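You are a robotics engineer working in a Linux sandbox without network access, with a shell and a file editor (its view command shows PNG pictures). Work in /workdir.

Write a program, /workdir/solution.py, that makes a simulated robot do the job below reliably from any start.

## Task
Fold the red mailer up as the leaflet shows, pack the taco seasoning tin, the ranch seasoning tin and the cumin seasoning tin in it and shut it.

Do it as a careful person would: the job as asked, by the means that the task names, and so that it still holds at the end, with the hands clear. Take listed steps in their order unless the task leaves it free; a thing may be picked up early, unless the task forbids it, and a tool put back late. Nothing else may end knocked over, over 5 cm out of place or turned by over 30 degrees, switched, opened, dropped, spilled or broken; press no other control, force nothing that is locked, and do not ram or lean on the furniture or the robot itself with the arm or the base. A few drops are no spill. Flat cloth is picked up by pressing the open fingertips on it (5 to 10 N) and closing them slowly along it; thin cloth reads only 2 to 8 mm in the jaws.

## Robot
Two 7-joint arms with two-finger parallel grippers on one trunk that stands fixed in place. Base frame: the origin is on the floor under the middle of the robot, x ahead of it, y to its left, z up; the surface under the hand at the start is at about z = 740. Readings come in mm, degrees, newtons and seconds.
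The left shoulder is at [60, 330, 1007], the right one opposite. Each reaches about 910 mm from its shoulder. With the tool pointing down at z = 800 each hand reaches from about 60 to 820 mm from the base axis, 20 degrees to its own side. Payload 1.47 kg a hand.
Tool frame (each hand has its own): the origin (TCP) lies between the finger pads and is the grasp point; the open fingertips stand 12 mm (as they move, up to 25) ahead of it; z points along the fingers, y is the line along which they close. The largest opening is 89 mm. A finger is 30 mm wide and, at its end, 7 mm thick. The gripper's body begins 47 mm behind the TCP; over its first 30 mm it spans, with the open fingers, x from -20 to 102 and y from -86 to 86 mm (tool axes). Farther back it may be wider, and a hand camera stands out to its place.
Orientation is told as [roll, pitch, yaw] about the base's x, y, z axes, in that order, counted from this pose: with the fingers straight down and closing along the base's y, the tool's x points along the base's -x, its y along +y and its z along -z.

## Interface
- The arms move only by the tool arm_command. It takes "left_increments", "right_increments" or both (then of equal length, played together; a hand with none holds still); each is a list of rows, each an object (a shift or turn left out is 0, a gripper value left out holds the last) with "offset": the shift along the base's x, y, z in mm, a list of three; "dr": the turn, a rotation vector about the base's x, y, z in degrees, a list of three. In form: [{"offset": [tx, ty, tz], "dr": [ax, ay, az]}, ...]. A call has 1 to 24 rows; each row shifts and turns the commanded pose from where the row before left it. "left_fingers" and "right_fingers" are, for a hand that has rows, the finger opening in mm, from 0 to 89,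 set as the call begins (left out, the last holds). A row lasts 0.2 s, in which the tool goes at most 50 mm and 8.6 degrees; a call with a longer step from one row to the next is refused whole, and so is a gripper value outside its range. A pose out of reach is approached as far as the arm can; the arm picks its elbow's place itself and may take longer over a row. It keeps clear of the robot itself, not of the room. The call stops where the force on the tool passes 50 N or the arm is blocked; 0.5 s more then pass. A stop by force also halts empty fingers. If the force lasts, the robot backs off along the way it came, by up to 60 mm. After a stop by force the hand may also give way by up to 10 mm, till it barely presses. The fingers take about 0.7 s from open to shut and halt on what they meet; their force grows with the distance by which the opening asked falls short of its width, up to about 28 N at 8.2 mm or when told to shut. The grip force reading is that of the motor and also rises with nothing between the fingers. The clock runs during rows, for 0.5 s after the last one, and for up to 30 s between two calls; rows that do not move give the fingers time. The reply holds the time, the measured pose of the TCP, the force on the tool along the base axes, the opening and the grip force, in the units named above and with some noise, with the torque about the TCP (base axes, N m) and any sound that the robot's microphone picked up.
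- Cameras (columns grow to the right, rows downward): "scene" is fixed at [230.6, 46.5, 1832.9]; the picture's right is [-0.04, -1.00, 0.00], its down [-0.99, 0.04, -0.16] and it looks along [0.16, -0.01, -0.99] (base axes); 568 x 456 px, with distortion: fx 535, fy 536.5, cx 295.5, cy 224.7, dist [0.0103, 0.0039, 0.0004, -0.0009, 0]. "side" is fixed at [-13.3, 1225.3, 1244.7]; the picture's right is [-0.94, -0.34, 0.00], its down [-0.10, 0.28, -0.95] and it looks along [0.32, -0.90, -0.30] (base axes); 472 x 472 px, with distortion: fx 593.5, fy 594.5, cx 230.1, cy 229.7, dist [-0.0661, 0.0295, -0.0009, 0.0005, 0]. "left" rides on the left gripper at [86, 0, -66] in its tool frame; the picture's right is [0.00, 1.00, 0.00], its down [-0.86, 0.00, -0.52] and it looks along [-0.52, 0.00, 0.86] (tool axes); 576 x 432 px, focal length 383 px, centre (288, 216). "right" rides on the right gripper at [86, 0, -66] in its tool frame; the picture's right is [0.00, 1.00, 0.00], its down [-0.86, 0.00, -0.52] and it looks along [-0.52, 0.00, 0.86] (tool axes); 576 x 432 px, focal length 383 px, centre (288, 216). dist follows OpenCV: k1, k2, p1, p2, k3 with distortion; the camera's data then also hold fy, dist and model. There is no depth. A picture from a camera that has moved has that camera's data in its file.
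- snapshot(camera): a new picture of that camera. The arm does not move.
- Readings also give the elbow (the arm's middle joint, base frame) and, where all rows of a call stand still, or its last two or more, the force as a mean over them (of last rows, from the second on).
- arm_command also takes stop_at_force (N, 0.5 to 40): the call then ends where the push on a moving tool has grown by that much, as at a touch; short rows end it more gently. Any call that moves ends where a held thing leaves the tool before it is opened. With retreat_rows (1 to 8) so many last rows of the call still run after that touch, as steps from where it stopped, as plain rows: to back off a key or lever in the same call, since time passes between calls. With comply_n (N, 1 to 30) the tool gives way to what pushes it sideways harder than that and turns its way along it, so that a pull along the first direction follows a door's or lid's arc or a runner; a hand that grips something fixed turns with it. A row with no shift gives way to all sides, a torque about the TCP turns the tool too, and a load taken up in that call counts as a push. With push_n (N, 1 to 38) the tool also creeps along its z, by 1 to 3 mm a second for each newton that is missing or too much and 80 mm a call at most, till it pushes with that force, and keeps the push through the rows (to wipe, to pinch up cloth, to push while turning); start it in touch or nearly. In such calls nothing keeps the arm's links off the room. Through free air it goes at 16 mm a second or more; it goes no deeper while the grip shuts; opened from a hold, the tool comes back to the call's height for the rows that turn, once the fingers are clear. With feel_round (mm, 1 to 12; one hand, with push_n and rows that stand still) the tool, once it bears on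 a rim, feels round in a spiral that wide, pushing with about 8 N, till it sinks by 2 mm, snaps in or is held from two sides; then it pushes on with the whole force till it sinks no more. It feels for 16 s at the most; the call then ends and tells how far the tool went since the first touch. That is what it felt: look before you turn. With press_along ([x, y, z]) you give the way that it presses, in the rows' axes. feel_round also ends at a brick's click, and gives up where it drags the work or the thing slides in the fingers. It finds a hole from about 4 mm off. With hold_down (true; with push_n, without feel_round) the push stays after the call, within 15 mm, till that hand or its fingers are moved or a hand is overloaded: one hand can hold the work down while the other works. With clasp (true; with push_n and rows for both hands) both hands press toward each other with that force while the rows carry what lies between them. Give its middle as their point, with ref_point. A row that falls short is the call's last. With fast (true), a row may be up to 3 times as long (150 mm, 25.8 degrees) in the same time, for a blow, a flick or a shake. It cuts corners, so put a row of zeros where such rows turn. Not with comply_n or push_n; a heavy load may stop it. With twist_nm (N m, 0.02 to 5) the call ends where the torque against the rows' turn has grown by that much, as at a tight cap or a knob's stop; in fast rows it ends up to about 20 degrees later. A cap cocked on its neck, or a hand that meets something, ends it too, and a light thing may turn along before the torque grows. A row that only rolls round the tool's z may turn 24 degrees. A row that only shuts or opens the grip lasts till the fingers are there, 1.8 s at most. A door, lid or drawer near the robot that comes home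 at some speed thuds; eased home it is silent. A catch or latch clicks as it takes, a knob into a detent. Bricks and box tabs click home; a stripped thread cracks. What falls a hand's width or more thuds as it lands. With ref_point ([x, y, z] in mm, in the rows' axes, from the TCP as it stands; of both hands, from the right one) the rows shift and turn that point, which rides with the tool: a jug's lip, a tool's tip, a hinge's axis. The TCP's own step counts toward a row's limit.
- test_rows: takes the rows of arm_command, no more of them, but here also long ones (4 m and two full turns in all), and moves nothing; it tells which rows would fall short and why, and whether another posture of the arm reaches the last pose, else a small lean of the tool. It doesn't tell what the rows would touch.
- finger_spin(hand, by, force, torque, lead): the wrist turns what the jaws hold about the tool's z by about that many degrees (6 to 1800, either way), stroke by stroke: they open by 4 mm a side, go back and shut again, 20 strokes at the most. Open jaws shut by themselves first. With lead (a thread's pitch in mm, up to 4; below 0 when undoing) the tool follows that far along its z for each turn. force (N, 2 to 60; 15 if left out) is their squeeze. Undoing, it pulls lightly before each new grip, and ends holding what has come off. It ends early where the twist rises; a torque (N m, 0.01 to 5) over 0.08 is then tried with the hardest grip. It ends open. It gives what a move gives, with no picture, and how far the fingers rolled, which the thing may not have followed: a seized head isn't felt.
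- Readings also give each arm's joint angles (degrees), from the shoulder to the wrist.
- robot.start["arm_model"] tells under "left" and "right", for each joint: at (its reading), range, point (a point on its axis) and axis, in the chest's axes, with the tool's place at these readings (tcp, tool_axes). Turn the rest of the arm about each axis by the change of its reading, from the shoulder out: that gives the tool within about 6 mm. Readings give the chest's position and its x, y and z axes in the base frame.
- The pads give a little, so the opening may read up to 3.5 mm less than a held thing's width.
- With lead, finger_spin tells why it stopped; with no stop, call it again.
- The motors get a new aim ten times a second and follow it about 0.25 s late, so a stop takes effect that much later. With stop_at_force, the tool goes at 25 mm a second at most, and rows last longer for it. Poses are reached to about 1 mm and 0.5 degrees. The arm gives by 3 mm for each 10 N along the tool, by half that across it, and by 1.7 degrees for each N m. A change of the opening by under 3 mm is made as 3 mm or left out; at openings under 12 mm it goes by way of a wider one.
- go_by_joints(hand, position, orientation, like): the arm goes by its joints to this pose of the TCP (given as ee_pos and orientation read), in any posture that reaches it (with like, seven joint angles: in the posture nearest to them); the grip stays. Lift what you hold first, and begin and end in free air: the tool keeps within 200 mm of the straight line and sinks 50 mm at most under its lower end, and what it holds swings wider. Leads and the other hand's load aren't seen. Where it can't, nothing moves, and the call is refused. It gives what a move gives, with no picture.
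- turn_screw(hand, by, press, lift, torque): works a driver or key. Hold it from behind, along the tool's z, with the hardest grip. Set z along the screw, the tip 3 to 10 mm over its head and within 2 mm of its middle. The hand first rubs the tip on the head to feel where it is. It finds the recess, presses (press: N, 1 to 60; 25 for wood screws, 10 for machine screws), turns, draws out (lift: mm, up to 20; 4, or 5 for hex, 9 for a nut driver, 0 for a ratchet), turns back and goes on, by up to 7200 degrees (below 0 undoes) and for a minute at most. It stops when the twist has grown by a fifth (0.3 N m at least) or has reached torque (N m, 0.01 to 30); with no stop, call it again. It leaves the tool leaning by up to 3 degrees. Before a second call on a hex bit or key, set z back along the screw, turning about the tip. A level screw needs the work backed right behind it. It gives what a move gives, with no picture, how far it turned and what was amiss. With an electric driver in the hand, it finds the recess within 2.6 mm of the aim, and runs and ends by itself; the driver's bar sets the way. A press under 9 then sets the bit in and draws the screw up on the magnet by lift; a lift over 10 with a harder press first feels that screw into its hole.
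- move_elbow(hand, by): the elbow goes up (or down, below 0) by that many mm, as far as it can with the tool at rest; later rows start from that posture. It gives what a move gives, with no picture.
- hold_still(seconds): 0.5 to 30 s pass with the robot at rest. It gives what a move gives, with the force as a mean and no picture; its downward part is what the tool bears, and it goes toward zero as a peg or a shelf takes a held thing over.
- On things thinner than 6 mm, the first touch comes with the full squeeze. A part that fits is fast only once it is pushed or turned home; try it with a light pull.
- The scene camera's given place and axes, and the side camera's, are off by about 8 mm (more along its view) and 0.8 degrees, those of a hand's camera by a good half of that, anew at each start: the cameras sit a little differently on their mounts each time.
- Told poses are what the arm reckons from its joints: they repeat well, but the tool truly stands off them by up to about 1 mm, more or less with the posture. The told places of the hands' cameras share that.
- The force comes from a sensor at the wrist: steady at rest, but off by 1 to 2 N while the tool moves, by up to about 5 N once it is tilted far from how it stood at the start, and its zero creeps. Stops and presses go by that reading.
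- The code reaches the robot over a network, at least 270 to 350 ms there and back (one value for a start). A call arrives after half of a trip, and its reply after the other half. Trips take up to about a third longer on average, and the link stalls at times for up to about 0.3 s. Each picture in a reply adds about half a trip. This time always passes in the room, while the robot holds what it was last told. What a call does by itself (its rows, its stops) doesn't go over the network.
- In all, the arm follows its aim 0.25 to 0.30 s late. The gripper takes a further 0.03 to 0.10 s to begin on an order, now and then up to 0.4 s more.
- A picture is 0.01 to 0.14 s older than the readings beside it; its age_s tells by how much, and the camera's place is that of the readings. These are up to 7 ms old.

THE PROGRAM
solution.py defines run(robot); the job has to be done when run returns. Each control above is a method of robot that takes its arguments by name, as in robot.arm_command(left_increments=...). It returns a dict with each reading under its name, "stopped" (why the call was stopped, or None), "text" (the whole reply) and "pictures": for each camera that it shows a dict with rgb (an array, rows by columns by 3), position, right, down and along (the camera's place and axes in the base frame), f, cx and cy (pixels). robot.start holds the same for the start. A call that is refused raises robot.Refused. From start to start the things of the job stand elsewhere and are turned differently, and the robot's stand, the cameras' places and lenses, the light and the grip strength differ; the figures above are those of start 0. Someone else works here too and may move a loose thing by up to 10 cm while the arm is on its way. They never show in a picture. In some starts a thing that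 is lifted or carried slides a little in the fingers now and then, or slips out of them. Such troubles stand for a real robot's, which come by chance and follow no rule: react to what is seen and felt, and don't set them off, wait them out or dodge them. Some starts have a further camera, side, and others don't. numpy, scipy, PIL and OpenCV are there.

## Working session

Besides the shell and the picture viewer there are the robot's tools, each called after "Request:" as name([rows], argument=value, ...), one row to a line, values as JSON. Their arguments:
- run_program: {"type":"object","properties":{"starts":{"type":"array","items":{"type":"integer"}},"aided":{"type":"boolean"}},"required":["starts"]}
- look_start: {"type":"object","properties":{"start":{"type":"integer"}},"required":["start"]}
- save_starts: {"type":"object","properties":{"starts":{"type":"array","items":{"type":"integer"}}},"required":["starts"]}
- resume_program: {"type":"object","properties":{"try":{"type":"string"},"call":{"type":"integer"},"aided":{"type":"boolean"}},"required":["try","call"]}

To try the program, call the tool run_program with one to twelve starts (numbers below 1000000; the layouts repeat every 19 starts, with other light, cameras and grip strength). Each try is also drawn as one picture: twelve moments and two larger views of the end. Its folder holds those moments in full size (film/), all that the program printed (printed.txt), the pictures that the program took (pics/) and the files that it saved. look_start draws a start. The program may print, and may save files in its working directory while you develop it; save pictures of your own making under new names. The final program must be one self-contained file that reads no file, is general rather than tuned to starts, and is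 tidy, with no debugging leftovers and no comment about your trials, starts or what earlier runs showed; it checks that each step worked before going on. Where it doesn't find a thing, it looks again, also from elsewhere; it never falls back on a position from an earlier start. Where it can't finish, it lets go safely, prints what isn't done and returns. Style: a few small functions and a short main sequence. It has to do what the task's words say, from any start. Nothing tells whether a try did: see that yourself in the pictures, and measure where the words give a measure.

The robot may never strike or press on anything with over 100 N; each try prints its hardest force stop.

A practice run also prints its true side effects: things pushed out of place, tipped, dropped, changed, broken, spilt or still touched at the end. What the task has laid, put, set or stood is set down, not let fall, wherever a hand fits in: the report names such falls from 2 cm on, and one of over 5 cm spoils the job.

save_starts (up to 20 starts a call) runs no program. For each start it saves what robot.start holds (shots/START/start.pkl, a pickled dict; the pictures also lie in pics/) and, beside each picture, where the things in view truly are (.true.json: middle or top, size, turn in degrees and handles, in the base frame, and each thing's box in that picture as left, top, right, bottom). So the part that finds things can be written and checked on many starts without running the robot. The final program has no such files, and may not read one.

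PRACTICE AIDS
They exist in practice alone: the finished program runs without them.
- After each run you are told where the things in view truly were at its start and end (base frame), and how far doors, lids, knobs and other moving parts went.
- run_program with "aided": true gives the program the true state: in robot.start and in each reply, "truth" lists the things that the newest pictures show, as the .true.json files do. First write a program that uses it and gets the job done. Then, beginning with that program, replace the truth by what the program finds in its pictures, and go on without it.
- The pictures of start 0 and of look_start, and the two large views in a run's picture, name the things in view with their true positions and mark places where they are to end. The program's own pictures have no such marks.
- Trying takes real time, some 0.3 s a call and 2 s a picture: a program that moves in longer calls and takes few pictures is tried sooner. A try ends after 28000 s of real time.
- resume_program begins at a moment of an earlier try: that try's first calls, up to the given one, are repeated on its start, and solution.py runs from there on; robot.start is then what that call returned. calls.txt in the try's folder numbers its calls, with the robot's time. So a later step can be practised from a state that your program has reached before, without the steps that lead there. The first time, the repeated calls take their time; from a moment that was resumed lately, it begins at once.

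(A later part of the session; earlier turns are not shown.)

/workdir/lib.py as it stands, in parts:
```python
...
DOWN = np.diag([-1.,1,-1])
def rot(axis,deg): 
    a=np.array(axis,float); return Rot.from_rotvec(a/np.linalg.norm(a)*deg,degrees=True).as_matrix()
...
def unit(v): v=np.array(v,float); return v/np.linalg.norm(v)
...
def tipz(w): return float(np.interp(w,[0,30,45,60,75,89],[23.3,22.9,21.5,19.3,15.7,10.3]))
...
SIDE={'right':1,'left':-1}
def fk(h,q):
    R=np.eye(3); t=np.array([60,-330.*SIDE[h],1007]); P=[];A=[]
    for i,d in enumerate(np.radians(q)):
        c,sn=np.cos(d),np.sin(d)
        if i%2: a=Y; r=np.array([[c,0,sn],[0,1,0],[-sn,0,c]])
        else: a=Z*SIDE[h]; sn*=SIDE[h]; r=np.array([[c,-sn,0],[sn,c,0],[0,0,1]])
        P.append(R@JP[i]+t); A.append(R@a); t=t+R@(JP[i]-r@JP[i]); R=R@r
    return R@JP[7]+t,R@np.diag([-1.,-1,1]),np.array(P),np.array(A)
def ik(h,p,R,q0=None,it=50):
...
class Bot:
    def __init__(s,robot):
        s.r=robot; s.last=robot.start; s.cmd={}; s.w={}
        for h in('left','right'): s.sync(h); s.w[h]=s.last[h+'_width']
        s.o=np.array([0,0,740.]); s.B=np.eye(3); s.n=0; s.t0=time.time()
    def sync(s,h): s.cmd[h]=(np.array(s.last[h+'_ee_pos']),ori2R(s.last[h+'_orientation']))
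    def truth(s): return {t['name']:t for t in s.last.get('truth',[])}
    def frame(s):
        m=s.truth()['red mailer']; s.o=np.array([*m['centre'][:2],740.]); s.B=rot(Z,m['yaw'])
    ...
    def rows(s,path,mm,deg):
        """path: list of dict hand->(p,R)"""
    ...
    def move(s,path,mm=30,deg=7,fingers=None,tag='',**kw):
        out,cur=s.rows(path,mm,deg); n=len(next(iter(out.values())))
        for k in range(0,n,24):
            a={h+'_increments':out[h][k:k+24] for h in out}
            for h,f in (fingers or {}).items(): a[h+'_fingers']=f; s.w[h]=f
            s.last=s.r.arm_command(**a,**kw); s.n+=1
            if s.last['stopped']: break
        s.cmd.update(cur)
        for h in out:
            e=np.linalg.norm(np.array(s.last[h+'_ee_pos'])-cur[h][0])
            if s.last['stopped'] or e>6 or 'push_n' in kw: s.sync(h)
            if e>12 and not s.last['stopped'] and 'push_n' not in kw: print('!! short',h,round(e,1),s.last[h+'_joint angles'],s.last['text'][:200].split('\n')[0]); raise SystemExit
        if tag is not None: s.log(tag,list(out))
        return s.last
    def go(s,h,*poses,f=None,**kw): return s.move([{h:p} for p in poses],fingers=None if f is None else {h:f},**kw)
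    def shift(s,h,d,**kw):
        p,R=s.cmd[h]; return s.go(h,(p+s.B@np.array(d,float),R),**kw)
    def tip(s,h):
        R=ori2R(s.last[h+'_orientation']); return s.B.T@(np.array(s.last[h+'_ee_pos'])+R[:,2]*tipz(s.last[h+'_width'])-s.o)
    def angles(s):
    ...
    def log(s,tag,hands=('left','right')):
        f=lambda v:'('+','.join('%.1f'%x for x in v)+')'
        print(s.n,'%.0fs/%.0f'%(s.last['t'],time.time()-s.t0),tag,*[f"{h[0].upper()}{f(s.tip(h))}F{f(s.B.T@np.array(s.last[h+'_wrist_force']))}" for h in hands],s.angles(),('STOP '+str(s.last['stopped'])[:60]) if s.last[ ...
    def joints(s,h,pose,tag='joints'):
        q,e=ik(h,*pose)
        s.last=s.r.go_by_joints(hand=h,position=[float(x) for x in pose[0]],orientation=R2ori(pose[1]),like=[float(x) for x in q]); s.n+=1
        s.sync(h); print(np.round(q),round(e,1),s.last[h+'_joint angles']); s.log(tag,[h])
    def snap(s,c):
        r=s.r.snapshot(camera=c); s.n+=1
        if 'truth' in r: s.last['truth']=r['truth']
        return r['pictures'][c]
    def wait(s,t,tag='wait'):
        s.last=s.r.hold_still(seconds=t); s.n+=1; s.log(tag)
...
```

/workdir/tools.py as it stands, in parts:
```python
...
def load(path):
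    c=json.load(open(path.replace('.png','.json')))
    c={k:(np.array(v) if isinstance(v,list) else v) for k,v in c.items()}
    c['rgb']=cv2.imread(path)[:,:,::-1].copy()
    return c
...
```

View /workdir/start0/pics/000_scene.png

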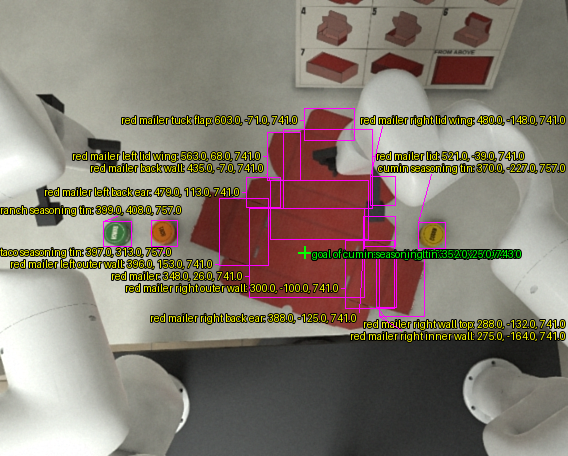

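```bash
cd /workdir && ls v pics runs/013_start11 runs/013_start11/film && cat runs/013_start11/printed.txt && python3 -c "
import json
d=json.load(open('shots/14/pics/000_scene.true.json'))
import glob
seen={}
for f in glob.glob('shots/*/pics/*.true.json'):
    for t in json.load(open(f))['things']:
        if t['name'] not in seen: seen[t['name']]=t
for n,t in seen.items(): print(n,{k:v for k,v in t.items() if k not in('name','box','axis','pivot','handles')})
"
```

```text
pics:

runs/013_start11:
calls.txt
film
film.png
pics
printed.txt
solution.py

runs/013_start11/film:
00_0s.png
01_9s.png
02_15s.png
03_15s.png
04_22s.png
05_28s.png
06_33s.png
07_40s.png
08_46s.png
09_53s.png
10_62s.png
11_63s.png

v:
a.png
b.png
c.png
sc0.png
sc12.png
sc18.png
sc6.png
[ 33.   2.  -1. 125.  19.  48. 102.] 0.0 [20.4, 2.5, 11.2, 125.2, 18.0, 47.3, 103.2]
1 3s/5 joints L(-21.4,-0.0,165.4)F(0.4,-0.1,0.2) box[0 0 1]/-97/t0 
[ 15. -19.   0. 137.   0.  62. 112.] 0.0 [15.8, -19.2, -1.0, 137.0, -0.5, 62.1, 112.0]
2 9s/14 joints R(255.8,0.1,213.1)F(0.2,0.2,-0.1) box[0 0 1]/-97/t0 
4 13s/27 hold L(-19.7,2.0,7.1)F(-4.0,-8.4,30.2) box[0 0 1]/-97/t0 
5 15s/33 touch R(255.4,-0.9,1.1)F(0.4,0.7,2.0) box[0 0 1]/-97/t0 
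7 17s/41 near R(250.8,-0.2,1.0)F(3.1,-0.6,6.1) box[0 0 1]/-97/t0 
8 19s/49 push R(249.6,0.1,1.0)F(7.5,-1.0,7.4) box[0 0 1]/-97/t0 
9 20s/58 lift8 R(249.3,-0.1,7.6)F(6.9,3.2,-0.1) Ri=0 Ro=2 Rt=1 box[0 0 1]/-97/t0 
10 22s/66 lift16 R(248.4,-0.1,16.9)F(5.5,2.4,0.3) Ri=4 Ro=3 Rt=4 box[0 0 1]/-97/t0 
11 24s/74 lift28 R(244.6,-0.3,29.8)F(7.5,1.4,1.4) Ri=11 Ro=2 Rt=11 box[0 0 1]/-97/t0 
12 26s/81 lift42 R(236.1,-0.3,43.9)F(5.4,1.7,1.4) Ri=16 Ro=1 Rt=22 box[0 0 1]/-97/t0 
13 28s/88 lift60 R(220.2,-0.0,57.8)F(4.3,-0.3,3.3) Ri=19 Rt=39 box[0 0 1]/-97/t0 
14 29s/94 off R(256.6,0.1,2.0)F(-0.1,0.6,0.1) Ri=4 Rt=14 box[0 0 1]/-97/t0 
15 32s/101 wait L(-19.6,2.4,7.0)F(-3.8,-7.6,29.9) R(256.5,0.0,2.1)F(0.1,0.4,-0.2) Ri=4 Rt=14 box[0 0 1]/-97/t0 
16 33s/105 again R(246.9,-0.5,1.8)F(3.3,0.4,1.0) Ri=4 Rt=13 box[0 0 1]/-97/t0 
17 36s/117 a60 R(216.9,-0.1,43.0)F(2.7,0.3,1.0) Ri=18 Ro=3 Rt=41 box[0 0 1]/-97/t0 
18 38s/126 a90 R(184.7,-0.1,51.5)F(1.8,0.5,0.5) Ri=17 Ro=8 Rt=64 box[0 0 1]/-97/t0 
19 40s/133 a80 R(195.2,-0.6,49.7)F(1.5,-0.0,0.1) Ri=14 Ro=8 Rt=58 box[0 0 1]/-97/t0 
20 42s/143 a30 R(238.8,-0.7,19.1)F(-0.0,0.2,-0.2) Ri=6 Ro=1 Rt=31 box[0 0 1]/-97/t0 
21 46s/153 wait L(-19.4,2.6,7.0)F(-3.6,-7.2,29.6) R(238.7,-0.5,19.3)F(0.1,0.2,-0.1) Ri=6 Ro=1 Rt=31 box[1 0 1]/-97/t0 
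22 50s/169 a120 R(158.3,-0.7,47.8)F(1.6,0.2,0.6) Ri=15 Ro=10 Rt=102 box[1 0 1]/-97/t0 
23 54s/181 a50 R(224.7,-0.9,35.4)F(-0.3,0.4,0.2) Ri=7 Ro=1 Rt=52 box[1 0 1]/-97/t0 
24 55s/187 wait L(-19.3,2.9,7.0)F(-2.8,-6.6,29.3) R(224.6,-0.8,35.5)F(-0.1,0.2,0.1) Ri=7 Ro=1 Rt=52 box[1 0 1]/-97/t0 
25 62s/204 wait L(-19.2,3.0,7.0)F(-2.7,-6.6,29.2) R(224.6,-0.7,35.5)F(-0.1,0.2,0.0) Ri=7 Ro=1 Rt=52 box[1 1 1]/-97/t0 
26 62s/207 x L(-19.2,3.0,7.0)F(-2.7,-6.6,29.2) R(224.6,-0.7,35.5)F(-0.1,0.2,0.0) Ri=7 Ro=1 Rt=52 box[1 1 1]/-97/t0 
red mailer {'centre': [440.0, -52.0, 741.0], 'size': [206.0, 123.0, 3.0], 'yaw': -125.0, 'tilt': 0, 'foot_top_z': [740.0, 743.0]}
taco seasoning tin {'centre': [580.0, 203.0, 757.0], 'size': [47.0, 47.0, 34.0], 'yaw': -126.0, 'tilt': 0, 'foot_top_z': [740.0, 774.0]}
red mailer inside {'top': [443.0, -55.0, 743.0], 'size': [162.0, 96.0], 'yaw': -125.0}
ranch seasoning tin {'centre': [726.0, 166.0, 757.0], 'size': [47.0, 47.0, 34.0], 'yaw': 62.0, 'tilt': 0, 'foot_top_z': [740.0, 774.0]}
cumin seasoning tin {'centre': [509.0, -378.0, 757.0], 'size': [47.0, 47.0, 34.0], 'yaw': -104.0, 'tilt': 0, 'foot_top_z': [740.0, 774.0]}
red mailer left front ear {'centre': [437.0, 105.0, 741.0], 'moves': 'turns', 'now': -0.0, 'shut_open': [90.0, 0.0]}
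red mailer left wall top {'centre': [536.0, 87.0, 741.0], 'moves': 'turns', 'now': 0.0, 'shut_open': [90.0, 0.0]}
red mailer left inner wall {'centre': [556.0, 115.0, 741.0], 'moves': 'turns', 'now': 0.0, 'shut_open': [90.0, 0.0]}
red mailer left outer wall {'centre': [517.0, 59.0, 741.0], 'moves': 'turns', 'now': 0.0, 'shut_open': [90.0, 0.0]}
red mailer front wall {'centre': [363.0, 1.0, 741.0], 'moves': 'turns', 'now': 0.0, 'shut_open': [90.0, 0.0]}
red mailer right back ear {'centre': [442.0, -209.0, 741.0], 'moves': 'turns', 'now': 0.0, 'shut_open': [90.0, 0.0]}
red mailer right wall top {'centre': [343.0, -192.0, 741.0], 'moves': 'turns', 'now': 0.0, 'shut_open': [90.0, 0.0]}
red mailer right outer wall {'centre': [363.0, -163.0, 741.0], 'moves': 'turns', 'now': 0.0, 'shut_open': [90.0, 0.0]}
red mailer right inner wall {'centre': [323.0, -220.0, 741.0], 'moves': 'turns', 'now': 0.0, 'shut_open': [90.0, 0.0]}
red mailer right lid wing {'centre': [526.0, -253.0, 741.0], 'moves': 'turns', 'now': 0.0, 'shut_open': [90.0, 0.0]}
red mailer left back ear {'centre': [588.0, 0.0, 741.0], 'moves': 'turns', 'now': 0.0, 'shut_open': [90.0, 0.0]}
red mailer right front ear {'centre': [389.0, -166.0, 741.0], 'moves': 'turns', 'now': -0.0, 'shut_open': [90.0, 0.0]}
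red mailer back wall {'centre': [527.0, 11.0, 741.0], 'moves': 'turns', 'now': -0.0, 'shut_open': [90.0, 0.0]}
red mailer lid {'centre': [614.0, 38.0, 741.0], 'moves': 'turns', 'now': -0.0, 'shut_open': [90.0, 0.0]}
red mailer left lid wing {'centre': [475.0, -205.0, 741.0], 'moves': 'turns', 'now': 0.0, 'shut_open': [90.0, 0.0]}
red mailer tuck flap {'centre': [332.0, -226.0, 741.0], 'moves': 'turns', 'now': -0.0, 'shut_open': [90.0, 0.0]}
```

```bash
cd /workdir && cat >> lib.py <<'EOF'
def cs(a): return np.cos(np.radians(a)),np.sin(np.radians(a))
def toolR(x,lean=0):
    """fingers down, camera toward x, body leaning toward x (box frame)"""
    c,s=cs(lean); x=unit(x); tx=x*c-Z*s; tz=-Z*c-x*s
    return np.column_stack([tx,np.cross(tz,tx),tz])
def W(b,pt,Rm,local=(0,0,0),w=0):
    """pose with the tool point local (from the tips' middle) at pt"""
    return b.o+b.B@(np.array(pt,float)-Rm@(np.array(local,float)+Z*tipz(w))),b.B@Rm
def stage(b,poses,fingers):
    for h in poses:
        b.joints(h,(np.array([400,-300.*SIDE[h],1030]),poses[h][1]),tag=None)
    b.move([{h:(p+Z*120,Rm) for h,(p,Rm) in poses.items()}],fingers=fingers,mm=45,tag=None)
    b.move([poses],tag='staged')
def hold(b,h,n=24): b.go(h,*[b.cmd[h]]*8,push_n=n,hold_down=True,press_along=[0,0,-1],tag='hold')
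def lift(b,h,h0,d,Le,Lr,N,angles):
    """h0 hinge, Le edge distance, friction lift"""
    Rm=toolR(d); P=lambda r,z: W(b,h0*[1,1,0]+d*r+Z*z,Rm,(-15.5,0,0))
    b.go(h,*[b.cmd[h]]*5,push_n=3,press_along=[0,0,-1],tag='touch')
    z=b.tip(h)[2]
    b.go(h,P(Le+.5,z-.3),tag='near')
    pa=lambda a:[float(x) for x in b.B@(-d*cs(a)[0]-Z*cs(a)[1])]
    b.go(h,*[b.cmd[h]]*5,push_n=N,press_along=pa(0),tag='push')
    for a0,a1 in zip(angles,angles[1:]):
        p,Rw=b.cmd[h]
        b.go(h,*[(p+b.B@(d*(cs(a)[0]-cs(a0)[0])+Z*(cs(a)[1]-cs(a0)[1]))*Lr,Rw) for a in np.linspace(a0,a1,6)[1:]],push_n=N,press_along=pa(a0*.8),tag=f'lift{a1}')
    return z
def wallpose(b,h0,d,Lw,a,lean=0,depth=12):
    c,s=cs(a); e=d*c+Z*s; n=d*s-Z*c; Rm=toolR(d,lean)
    if a<=90-lean:
        edge=h0+e*Lw+n*1.5; dep=min(depth,(edge[2]-1.5-31*cs(lean)[1])/cs(lean)[0])
        return W(b,edge,Rm,(-15.5,0,-dep))
    return W(b,h0+e*(Lw-depth)+n*1.5,Rm,(-15.5,0,0))
EOF
python3 - <<'EOF'
import re
s=open('/workdir/lib.py').read()
s=s.replace("s.sync(h); print(np.round(q),round(e,1),s.last[h+'_joint angles']); s.log(tag,[h])","s.sync(h)\n        if tag: s.log(tag,[h])")
s=s.replace("    def snap(s,c):","    def test(s,h,pose):\n        out,_=s.rows([{h:pose}],4000,700); r=s.r.test_rows(**{h+'_increments':out[h]}); s.n+=1; return r['text']\n    def snap(s,c):")
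open('/workdir/lib.py','w').write(s)
EOF
cat > e.py <<'EOF'
def run(robot):
    b=Bot(robot); b.frame()
    kind={448:'front',394:'back',481:'side'}[int(b.o[0])]
    if kind=='front':
        h0=np.array([-35,-61.5,1.5]); d=-Y
        stage(b,{L:W(b,(-35,52,6),toolR(Y,25),(15.5,0,0),70),R:W(b,h0+d*69,toolR(d),(-15.5,0,0))},{L:70,R:0})
        hold(b,L)
        z=lift(b,R,h0,d,63,63,11,[0,8,16,28,42])
        b.shift(R,(0,-22,0),tag='off')
        h0=np.array([50,-61.5,1.5])
        b.go(R,W(b,h0+d*68,toolR(d),(-15.5,0,0)),tag='down')
        def sweep(a0,a1): 
            P=lambda a: wallpose(b,h0,d,63,a,np.interp(a,[60,120,150,180],[0,25,20,0]))
            b.go(R,*[P(a) for a in np.linspace(a0,a1,2+int(abs(a1-a0)/12))],P(a1),P(a1),mm=14,tag=f'a{a1}',stop_at_force=20)
        sweep(12,90); sweep(90,30); sweep(30,120); sweep(120,135); sweep(135,55); sweep(55,150); sweep(150,65);  sweep(65,165); b.snap('scene'); sweep(165,70); b.wait(3); sweep(70,176); b.wait(5); sweep(176,70); b.snap('scene')
    if kind=='back':
        h0=np.array([0,61.5,1.5]); d=Y
        stage(b,{L:W(b,(0,-20,6),toolR(-Y,25),(15.5,0,0),70),R:W(b,h0+d*248.5,toolR(d),(-15.5,0,0))},{L:70,R:0})
        hold(b,L)
        z=lift(b,R,h0,d,242.5,242.5,5,[0,3,7,12,18,25,33,42])
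        b.snap('scene')
        b.shift(R,(0,70,0),tag='off'); b.snap('scene'); b.log('x')
    if kind=='side':
        h0=np.array([103.3,0,1.5]); d=X
        stage(b,{L:W(b,(-20,0,6),toolR(-X,25),(15.5,0,0),70),R:W(b,h0+d*138,toolR(d),(-15.5,0,0))},{L:70,R:0})
        hold(b,L)
        z=lift(b,R,h0,d,131.7,131.7,4,[0,4,9,15,22,30,40])
        b.shift(R,(40,0,0),tag='off'); b.snap('scene'); b.log('x')
EOF
cat lib.py e.py > solution.py && python3 -c "import solution"
```

```text
(no output)
```

Request:
run_program(starts=[11,1,4], aided=true)

```text
start 11: the program ran to its end; ended at 87 s after 29 calls; force stops 1, the hardest at 50 N; side effects: kit box is still touched; picture: runs/014_start11/film.png
truly, at the start (base frame, mm): red mailer middle [448.0, 17.0, 741.0], turned -97.0 degrees; taco seasoning tin middle [744.0, 251.0, 757.0], turned -36.0 degrees; red mailer inside top [452.0, 16.0, 743.0], turned -97.0 degrees; ranch seasoning tin middle [614.0, 229.0, 757.0], turned -119.0 degrees; cumin seasoning tin middle [521.0, -308.0, 757.0], turned 75.0 degrees; red mailer right wall top middle [427.0, -152.0, 741.0], turned to 0.0 degrees (shut 90.0, open 0.0); red mailer right inner wall middle [423.0, -186.0, 741.0], turned to 0.0 degrees (shut 90.0, open 0.0); red mailer right outer wall middle [431.0, -117.0, 741.0], turned to 0.0 degrees (shut 90.0, open 0.0); red mailer right back ear middle [523.0, -121.0, 741.0], turned to 0.0 degrees (shut 90.0, open 0.0); red mailer right front ear middle [341.0, -99.0, 741.0], turned to -0.0 degrees (shut 90.0, open 0.0); red mailer right lid wing middle [618.0, -120.0, 741.0], turned to 0.0 degrees (shut 90.0, open 0.0); red mailer back wall middle [540.0, 6.0, 741.0], turned to -0.0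 degrees (shut 90.0, open 0.0); red mailer front wall middle [355.0, 28.0, 741.0], turned to 0.0 degrees (shut 90.0, open 0.0); red mailer lid middle [631.0, -5.0, 741.0], turned to -0.0 degrees (shut 90.0, open 0.0); red mailer left outer wall middle [464.0, 151.0, 741.0], turned to 0.0 degrees (shut 90.0, open 0.0); red mailer left back ear middle [554.0, 132.0, 741.0], turned to 0.0 degrees (shut 90.0, open 0.0)
truly, at the end (base frame, mm): red mailer middle [459.0, 13.0, 741.0], turned -97.0 degrees; taco seasoning tin middle [744.0, 251.0, 757.0], turned -36.0 degrees; red mailer inside top [463.0, 13.0, 743.0], turned -97.0 degrees; ranch seasoning tin middle [614.0, 229.0, 757.0], turned -119.0 degrees; cumin seasoning tin middle [521.0, -308.0, 757.0], turned 75.0 degrees; red mailer back wall middle [551.0, 2.0, 741.0], turned to 0.0 degrees (shut 90.0, open 0.0); red mailer front wall middle [367.0, 24.0, 742.0], turned to 1.0 degrees (shut 90.0, open 0.0); red mailer left back ear middle [565.0, 129.0, 742.0], turned to 0.0 degrees (shut 90.0, open 0.0); red mailer right front ear middle [353.0, -102.0, 742.0], turned to 0.0 degrees (shut 90.0, open 0.0); red mailer left outer wall middle [475.0, 147.0, 742.0], turned to 0.3 degrees (shut 90.0, open 0.0); red mailer left wall top middle [479.0, 182.0, 742.0], turned to -0.1 degrees (shut 90.0, open 0.0); red mailer lid middle [642.0, -9.0, 741.0], turned to -0.0 degrees (shut 90.0, open 0.0); red mailer right outer wall middle [443.0, -121.0, 742.0], turned to 0.0 degrees (shut 90.0, open 0.0); red mailer left front ear middle [383.0, 151.0, 742.0], turned to 0.0 degrees (shut 90.0, open 0.0); red mailer left lid wing middle [657.0, 106.0, 741.0], turned to 0.0 degrees (shut 90.0, open 0.0); red mailer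 right back ear middle [535.0, -124.0, 742.0], turned to 0.0 degrees (shut 90.0, open 0.0)
truly, parts that move: red mailer right wall top turns from 90 (shut) to 0 (open) degrees: 0 at the start, 0 to 0 on the way, -0 at the end; red mailer right inner wall turns from 90 (shut) to 0 (open) degrees: 0 at the start, 0 to 0 on the way, -0 at the end; red mailer right outer wall turns from 90 (shut) to 0 (open) degrees: 0 at the start, 0 to 0.1 on the way, 0 at the end; red mailer right back ear turns from 90 (shut) to 0 (open) degrees: 0 at the start, 0 to 0 on the way, 0 at the end; red mailer right front ear turns from 90 (shut) to 0 (open) degrees: -0 at the start, -0 to -0 on the way, 0 at the end; red mailer right lid wing turns from 90 (shut) to 0 (open) degrees: 0 at the start, 0 to 0 on the way, 0 at the end; red mailer back wall turns from 90 (shut) to 0 (open) degrees: -0 at the start, -0 to 0.1 on the way, 0 at the end; red mailer front wall turns from 90 (shut) to 0 (open) degrees: 0 at the start, 0 to 1.1 on the way, 1 at the end
4 11s/22 staged L(-34.3,38.3,11.7)F(0.1,0.4,-0.3) R(-35.5,-147.4,2.6)F(-0.2,0.2,-0.1) box[0 0 2]/-97/t0 
5 13s/30 hold L(-32.7,39.7,9.9)F(-3.1,-8.3,23.9) box[1 1 1]/-97/t0 
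6 15s/38 touch R(-35.1,-146.8,1.0)F(0.7,0.9,2.4) box[1 1 1]/-97/t0 
7 16s/41 near R(-35.2,-142.2,1.1)F(0.1,-1.5,3.0) box[1 1 1]/-97/t0 
8 18s/49 push R(-35.7,-134.4,1.1)F(1.3,-8.5,5.1) Lo=1 box[1 4 1]/-97/t0 
9 20s/59 lift8 R(-34.1,-131.6,3.7)F(0.4,0.3,0.1) F=1 Lo=1 box[2 8 1]/-97/t0 STOP stopped in row 5 (left hand): the force on the tool passed i
10 22s/66 lift16 R(-34.2,-109.9,10.9)F(-0.1,0.3,0.2) F=1 box[ 3 11  1]/-97/t0 
11 24s/72 lift28 R(-34.1,-81.9,17.0)F(0.1,0.2,0.1) F=1 box[ 3 11  1]/-97/t0 
12 25s/78 lift42 R(-34.7,-51.3,20.9)F(-0.4,0.2,0.0) F=1 box[ 3 11  1]/-97/t0 
13 26s/82 off R(-33.8,-73.3,20.4)F(-0.1,0.6,-0.1) F=1 box[ 3 11  1]/-97/t0 
14 28s/87 down R(50.2,-144.6,1.3)F(0.1,0.4,0.3) F=1 box[ 3 11  1]/-97/t0 
15 33s/101 a90 R(49.2,-78.9,49.1)F(0.1,0.1,0.0) F=1 box[ 3 11  1]/-97/t0 
16 37s/113 a30 R(50.1,-132.5,19.1)F(0.1,0.4,0.0) F=1 box[ 3 11  1]/-97/t0 
17 41s/129 a120 R(49.3,-51.6,40.1)F(0.4,0.2,0.2) F=1 box[ 3 11  1]/-97/t0 
18 43s/136 a135 R(49.8,-40.7,32.9)F(-0.0,0.2,-0.2) F=1 box[ 3 11  1]/-97/t0 
19 48s/150 a55 R(49.6,-114.7,40.4)F(0.4,0.3,-0.1) F=1 box[ 3 11  1]/-97/t0 
20 52s/170 a150 R(50.3,-33.1,23.3)F(0.2,0.1,0.3) F=1 box[ 3 11  1]/-97/t0 
21 57s/185 a65 R(49.7,-104.5,45.6)F(-0.0,0.2,0.1) F=1 box[ 3 11  1]/-97/t0 
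22 62s/203 a165 R(49.9,-27.5,13.6)F(0.0,0.0,0.0) F=1 box[ 3 11  1]/-97/t0 
24 67s/222 a70 R(50.0,-98.3,47.0)F(-0.1,0.1,-0.4) F=1 box[ 3 11  1]/-97/t0 
25 71s/233 wait L(-32.0,46.4,10.4)F(-0.3,0.3,3.8) R(50.0,-98.3,47.0)F(-0.2,0.1,-0.6) F=1 box[ 3 11  1]/-97/t0 
26 76s/253 a176 R(50.1,-25.7,5.4)F(0.2,0.0,0.0) F=1 box[ 3 11  1]/-97/t0 
27 82s/272 wait L(-32.0,46.4,10.4)F(-0.3,0.4,3.9) R(50.3,-25.8,5.3)F(0.1,0.0,-0.2) F=1 box[ 3 11  1]/-97/t0 
28 87s/290 a70 R(49.9,-99.0,47.3)F(0.1,-0.2,-0.1) F=1 box[ 3 11  1]/-97/t0

start 1: the program ran to its end; ended at 10 s after 3 calls; force stops 0; side effects: none; picture: runs/014_start1/film.png
truly, at the start (base frame, mm): red mailer middle [394.0, 101.0, 741.0], turned -98.0 degrees; taco seasoning tin middle [573.0, 354.0, 757.0], turned 45.0 degrees; red mailer inside top [398.0, 100.0, 743.0], turned -98.0 degrees; ranch seasoning tin middle [733.0, 273.0, 757.0], turned 158.0 degrees; cumin seasoning tin middle [562.0, -131.0, 757.0], turned 103.0 degrees; red mailer right back ear middle [466.0, -39.0, 741.0], turned to 0.0 degrees (shut 90.0, open 0.0); red mailer right outer wall middle [374.0, -33.0, 741.0], turned to 0.0 degrees (shut 90.0, open 0.0); red mailer right wall top middle [369.0, -67.0, 741.0], turned to 0.0 degrees (shut 90.0, open 0.0); red mailer right lid wing middle [560.0, -41.0, 741.0], turned to 0.0 degrees (shut 90.0, open 0.0); red mailer right inner wall middle [364.0, -101.0, 741.0], turned to 0.0 degrees (shut 90.0, open 0.0); red mailer back wall middle [486.0, 87.0, 741.0], turned to -0.0 degrees (shut 90.0, open 0.0); red mailer lid middle [576.0, 74.0, 741.0], turned to -0.0 degrees (shut 90.0, open 0.0); red mailer right front ear middle [284.0, -12.0, 741.0], turned to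 -0.0 degrees (shut 90.0, open 0.0); red mailer left inner wall middle [424.0, 303.0, 741.0], turned to 0.0 degrees (shut 90.0, open 0.0); red mailer left wall top middle [419.0, 269.0, 741.0], turned to 0.0 degrees (shut 90.0, open 0.0); red mailer front wall middle [302.0, 114.0, 741.0], turned to 0.0 degrees (shut 90.0, open 0.0)
truly, at the end (base frame, mm): red mailer middle [394.0, 101.0, 741.0], turned -98.0 degrees; taco seasoning tin middle [573.0, 354.0, 757.0], turned 45.0 degrees; red mailer inside top [398.0, 100.0, 743.0], turned -98.0 degrees; ranch seasoning tin middle [733.0, 273.0, 757.0], turned 158.0 degrees; cumin seasoning tin middle [562.0, -131.0, 757.0], turned 103.0 degrees; red mailer tuck flap middle [663.0, 61.0, 741.0], turned to -0.0 degrees (shut 90.0, open 0.0); leaflet middle [841.0, -23.0, 873.0], turned -93.0 degrees; red mailer front wall middle [302.0, 114.0, 741.0], turned to 0.0 degrees (shut 90.0, open 0.0); red mailer back wall middle [486.0, 87.0, 741.0], turned to -0.0 degrees (shut 90.0, open 0.0); red mailer lid middle [576.0, 74.0, 741.0], turned to -0.0 degrees (shut 90.0, open 0.0); red mailer left outer wall middle [414.0, 234.0, 741.0], turned to 0.0 degrees (shut 90.0, open 0.0); red mailer right lid wing middle [560.0, -41.0, 741.0], turned to 0.0 degrees (shut 90.0, open 0.0); red mailer left front ear middle [322.0, 240.0, 741.0], turned to -0.0 degrees (shut 90.0, open 0.0); red mailer right outer wall middle [374.0, -33.0, 741.0], turned to 0.0 degrees (shut 90.0, open 0.0); red mailer left back ear middle [503.0, 213.0, 741.0], turned to 0.0 degrees (shut 90.0, open 0.0); red mailer left wall top middle [419.0, 269.0, 741.0], turned to 0.0 degrees (shut 90.0, open 0.0)
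truly, parts that move: red mailer right back ear turns from 90 (shut) to 0 (open) degrees: 0 at the start, 0 to 0 on the way, 0 at the end; red mailer right outer wall turns from 90 (shut) to 0 (open) degrees: 0 at the start, 0 to 0 on the way, 0 at the end; red mailer right wall top turns from 90 (shut) to 0 (open) degrees: 0 at the start, 0 to 0 on the way, 0 at the end; red mailer right lid wing turns from 90 (shut) to 0 (open) degrees: 0 at the start, 0 to 0 on the way, 0 at the end; red mailer right inner wall turns from 90 (shut) to 0 (open) degrees: 0 at the start, 0 to 0 on the way, 0 at the end; red mailer back wall turns from 90 (shut) to 0 (open) degrees: -0 at the start, -0 to -0 on the way, -0 at the end; red mailer lid turns from 90 (shut) to 0 (open) degrees: -0 at the start, -0 to -0 on the way, -0 at the end; red mailer right front ear turns from 90 (shut) to 0 (open) degrees: -0 at the start, -0 to -0 on the way, -0 at the end
!! short left 19.9 [-24.8, -51.1, 68.2, 155.6, 59.1, 38.2, 169.6] t: 9.6

start 4: the program ran to its end; ended at 37 s after 16 calls; force stops 0; side effects: kit box is still touched; picture: runs/014_start4/film.png
truly, at the start (base frame, mm): red mailer middle [481.0, -57.0, 741.0], turned -66.0 degrees; taco seasoning tin middle [615.0, 215.0, 757.0], turned 71.0 degrees; red mailer inside top [484.0, -55.0, 743.0], turned -66.0 degrees; ranch seasoning tin middle [585.0, 406.0, 757.0], turned -56.0 degrees; cumin seasoning tin middle [695.0, -182.0, 757.0], turned 99.0 degrees; red mailer front wall middle [396.0, -95.0, 741.0], turned to 0.0 degrees (shut 90.0, open 0.0); red mailer right front ear middle [449.0, -211.0, 741.0], turned to -0.0 degrees (shut 90.0, open 0.0); red mailer right outer wall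 middle [536.0, -180.0, 741.0], turned to 0.0 degrees (shut 90.0, open 0.0); red mailer right wall top middle [550.0, -212.0, 741.0], turned to 0.0 degrees (shut 90.0, open 0.0); red mailer back wall middle [566.0, -19.0, 741.0], turned to -0.0 degrees (shut 90.0, open 0.0); red mailer right inner wall middle [564.0, -243.0, 741.0], turned to 0.0 degrees (shut 90.0, open 0.0); red mailer right back ear middle [617.0, -136.0, 741.0], turned to 0.0 degrees (shut 90.0, open 0.0); red mailer left front ear middle [345.0, 22.0, 741.0], turned to -0.0 degrees (shut 90.0, open 0.0); red mailer left outer wall middle [426.0, 66.0, 741.0], turned to 0.0 degrees (shut 90.0, open 0.0); red mailer left wall top middle [411.0, 98.0, 741.0], turned to 0.0 degrees (shut 90.0, open 0.0); red mailer left back ear middle [512.0, 97.0, 741.0], turned to 0.0 degrees (shut 90.0, open 0.0)
truly, at the end (base frame, mm): red mailer middle [482.0, -58.0, 741.0], turned -66.0 degrees; taco seasoning tin middle [615.0, 215.0, 757.0], turned 71.0 degrees; red mailer inside top [486.0, -56.0, 743.0], turned -66.0 degrees; ranch seasoning tin middle [585.0, 406.0, 757.0], turned -56.0 degrees; cumin seasoning tin middle [695.0, -182.0, 757.0], turned 99.0 degrees; red mailer front wall middle [397.0, -96.0, 742.0], turned to 0.1 degrees (shut 90.0, open 0.0); red mailer back wall middle [567.0, -20.0, 741.0], turned to 0.0 degrees (shut 90.0, open 0.0); red mailer right inner wall middle [565.0, -244.0, 747.0], turned to -1.4 degrees (shut 90.0, open 0.0); red mailer left outer wall middle [427.0, 65.0, 742.0], turned to 0.1 degrees (shut 90.0, open 0.0); red mailer right wall top middle [551.0, -213.0, 747.0], turned to -1.6 degrees (shut 90.0, open 0.0); red mailer right outer wall middle [537.0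, -181.0, 744.0], turned to 4.4 degrees (shut 90.0, open 0.0); red mailer left back ear middle [514.0, 96.0, 741.0], turned to 0.0 degrees (shut 90.0, open 0.0); red mailer left front ear middle [346.0, 21.0, 742.0], turned to 0.0 degrees (shut 90.0, open 0.0); red mailer left wall top middle [413.0, 97.0, 742.0], turned to -0.0 degrees (shut 90.0, open 0.0); red mailer right back ear middle [618.0, -137.0, 741.0], turned to 0.0 degrees (shut 90.0, open 0.0); red mailer right front ear middle [450.0, -212.0, 742.0], turned to 0.0 degrees (shut 90.0, open 0.0)
truly, parts that move: red mailer front wall turns from 90 (shut) to 0 (open) degrees: 0 at the start, 0 to 0.1 on the way, 0.1 at the end; red mailer right front ear turns from 90 (shut) to 0 (open) degrees: -0 at the start, -0 to -0 on the way, 0 at the end; red mailer right outer wall turns from 90 (shut) to 0 (open) degrees: 0 at the start, 0 to 17.3 on the way, 4.4 at the end; red mailer right wall top turns from 90 (shut) to 0 (open) degrees: 0 at the start, -1.6 to 13.2 on the way, -1.6 at the end; red mailer back wall turns from 90 (shut) to 0 (open) degrees: -0 at the start, -0 to -0 on the way, 0 at the end; red mailer right inner wall turns from 90 (shut) to 0 (open) degrees: 0 at the start, -1.4 to 12.2 on the way, -1.4 at the end; red mailer right back ear turns from 90 (shut) to 0 (open) degrees: 0 at the start, 0 to 0 on the way, 0 at the end; red mailer left front ear turns from 90 (shut) to 0 (open) degrees: -0 at the start, -0 to -0 on the way, 0 at the end
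4 16s/32 staged L(-5.2,-0.5,12.4)F(0.0,-0.7,-0.1) R(256.3,-1.1,2.4)F(0.6,0.4,0.3) box[0 0 1]/-66/t0 
5 18s/41 hold L(-3.7,0.7,10.2)F(-7.1,-3.6,23.5) box[1 1 1]/-66/t0 
6 20s/49 touch R(256.3,-0.9,0.9)F(0.4,0.5,3.1) box[1 1 1]/-66/t0 
7 22s/54 near R(252.8,-0.3,0.9)F(2.3,0.2,3.0) box[1 1 1]/-66/t0 
8 23s/60 push R(250.0,-0.2,0.7)F(2.6,-0.2,4.1) box[1 1 1]/-66/t0 
9 25s/70 lift4 R(249.9,-0.5,7.4)F(4.1,1.9,0.0) Ri=1 Ro=2 Rt=1 box[1 1 1]/-66/t0 
10 27s/80 lift9 R(248.7,-0.6,19.1)F(4.3,1.6,0.4) Ri=3 Ro=5 Rt=4 box[1 1 1]/-66/t0 
11 29s/87 lift15 R(245.8,-0.9,32.2)F(3.5,0.3,0.7) Ri=7 Ro=7 Rt=7 box[1 1 1]/-66/t0 
12 31s/96 lift22 R(240.4,-1.3,47.6)F(3.0,0.3,0.5) Ri=9 Ro=12 Rt=10 box[1 1 1]/-66/t0 
13 33s/106 lift30 R(231.0,-1.3,64.5)F(2.7,0.1,0.8) Ri=12 Ro=17 Rt=13 box[1 1 1]/-66/t0 
14 35s/117 lift40 R(217.1,-1.0,83.7)F(0.1,0.1,0.9) Ri=-1 Ro=4 Rt=-2 box[1 1 1]/-66/t0 
15 36s/123 off R(257.1,-0.7,83.5)F(0.3,-0.0,0.4) Ri=-1 Ro=4 Rt=-2 box[1 1 1]/-66/t0 
16 36s/127 x L(-3.1,0.7,10.1)F(-6.4,-3.3,23.6) R(257.1,-0.7,83.5)F(0.3,-0.0,0.4) Ri=-1 Ro=4 Rt=-2 box[1 1 1]/-66/t0
```

```bash
cd /workdir
cat >> lib.py <<'EOF'
def travel(b,goals,fingers=None,up=150,tag='at'):
    """goals: hand->pose; up, across (wrist wound like the joints), down"""
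    paths={}
    for h,(p,Rm) in goals.items():
        p0,R0=b.cmd[h]; z=740+up
        a=np.array([*p0[:2],max(p0[2],z)]); c=np.array([*p[:2],max(p[2],z)])
        q0=np.array(b.last[h+'_joint angles']); q1,_=ik(h,p,Rm)
        Rs=[fk(h,q0+(q1-q0)*t)[1] for t in np.linspace(0,1,9)[1:-1]]+[Rm]
        paths[h]=[(a,R0)]+[(a+(c-a)*(k+1)/8,Rs[k]) for k in range(8)]+[(p,Rm)]
    b.move([{h:paths[h][k] for h in paths} for k in range(9)],mm=48,deg=8.4,fingers=fingers,tag=None)
    b.move([{h:paths[h][9] for h in paths}],mm=35,tag=tag)
def home(b):
    for h in(L,R): b.joints(h,(np.array([400,-300.*SIDE[h],1000]),rot(Z,90*SIDE[h])@rot(Z,180*0)@DOWN if 0 else rot(Z,-90*-SIDE[h]*-1)@DOWN),tag=None)
def force(b,h): return b.B.T@np.array(b.last[h+'_wrist_force'])
def press(b,h,n=22,pull=(0,0,0)):
    b.go(h,*[b.cmd[h]]*4,push_n=5,press_along=[0,0,-1],tag='htouch')
    b.shift(h,np.array(pull)-Z*(n-5)*.3,mm=3,tag='hold')
def lift2(b,h,h0,d,Le,Lr,N,amax,spiral=1.5):
    Rm=toolR(d); P=lambda r,z: W(b,h0*[1,1,0]+d*r+Z*z,Rm,(-15.5,0,0))
    b.go(h,*[b.cmd[h]]*4,push_n=3,press_along=[0,0,-1],tag='touch')
    b.go(h,*[b.cmd[h]]*8,push_n=N,press_along=[float(x) for x in b.B@-d],tag='push')
    p,Rw=b.cmd[h]
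    for A in np.linspace(0,amax,13)[1:].reshape(3,4):
        b.go(h,*[(p+b.B@(d*(cs(a)[0]*(Lr-spiral*a/amax)-Lr)+Z*cs(a)[1]*(Lr-spiral*a/amax)),Rw) for a in A],tag=f'lift{A[-1]:.0f}')
EOF
python3 - <<'EOF'
s=open('/workdir/lib.py').read()
s=s.replace("rot(Z,90*SIDE[h])@rot(Z,180*0)@DOWN if 0 else rot(Z,-90*-SIDE[h]*-1)@DOWN","rot(Z,90*SIDE[h])@DOWN")
s=s.replace("if s.last['stopped'] or e>6 or 'push_n' in kw: s.sync(h)","if s.last['stopped'] or 'push_n' in kw or (e>2.5 and np.linalg.norm(s.last[h+'_wrist_force'])<2): s.sync(h)")
s=s.replace("if e>12 and not","if e>15 and not")
open('/workdir/lib.py','w').write(s)
EOF
cat > e.py <<'EOF'
def run(robot):
    b=Bot(robot); b.frame(); home(b)
    kind={448:'front',394:'back',481:'front2'}[int(b.o[0])]
    if kind[:5]=='front':
        h0=np.array([-35,-61.5,1.5]); d=-Y
        travel(b,{L:W(b,(-35,50,6),toolR(Y,20),(15.5,0,0),70),R:W(b,h0+d*69,toolR(d),(-15.5,0,0))},{L:70,R:0})
        press(b,L,24,d*3)
        lift2(b,R,h0,d,63,63,8 if kind=='front' else 11,42)
        b.shift(R,(0,-22,0),tag='off')
        if b.truth()['red mailer front wall']['now']<8: return
        h0=np.array([50,-61.5,1.5])
        b.go(R,W(b,h0+d*68,toolR(d),(-15.5,0,0)),tag='down')
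        def sweep(a0,a1): 
            P=lambda a: wallpose(b,h0,d,63,a,np.interp(a,[60,120,150,180],[0,25,20,0]))
            b.go(R,*[P(a) for a in np.linspace(a0,a1,2+int(abs(a1-a0)/15))],P(a1),P(a1),mm=20,tag=f'a{a1}')
        if kind=='front':
            sweep(12,90); sweep(90,30); sweep(30,120); sweep(120,135); sweep(135,55); sweep(55,150); sweep(150,65);  sweep(65,160); b.snap('scene'); sweep(160,70); b.wait(3); sweep(70,172); sweep(172,70); b.snap('scene')
        else:
            for k in range(3): sweep(12 if k==0 else 40,110); sweep(110,40)
            sweep(40,110); b.wait(10); sweep(110,40)
    if kind=='back':
        h0=np.array([0,61.5,1.5]); d=Y
        travel(b,{L:W(b,(0,-20,6),toolR(-Y,20),(15.5,0,0),70),R:W(b,h0+d*248.5,toolR(d),(-15.5,0,0))},{L:70,R:0})
        press(b,L,24,d*3)
        lift2(b,R,h0,d,242.5,242.5,5,30,3)
        b.snap('scene')
        b.shift(R,(0,50,0),tag='off'); b.snap('scene'); b.log('x')
EOF
cat lib.py e.py > solution.py && python3 -c "
from solution import *
for h in (L,R): print(ik(h,np.array([400,-300.*SIDE[h],1000]),rot(Z,90*SIDE[h])@DOWN), (rot(Z,90*SIDE[h])@DOWN)[:,0])"
```

```text
(array([ 5.04239097e+00, -2.63083679e+01,  5.13129255e-05,  1.36605176e+02,
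        2.42475709e-05,  6.97031923e+01,  9.50424286e+01]), np.float64(2.585238502485778e-13)) [-2.22044605e-16  1.00000000e+00  0.00000000e+00]
(array([ 5.04239097e+00, -2.63083679e+01,  5.13129255e-05,  1.36605176e+02,
        2.42475709e-05,  6.97031923e+01,  9.50424286e+01]), np.float64(2.585238502485778e-13)) [-2.22044605e-16 -1.00000000e+00  0.00000000e+00]
```

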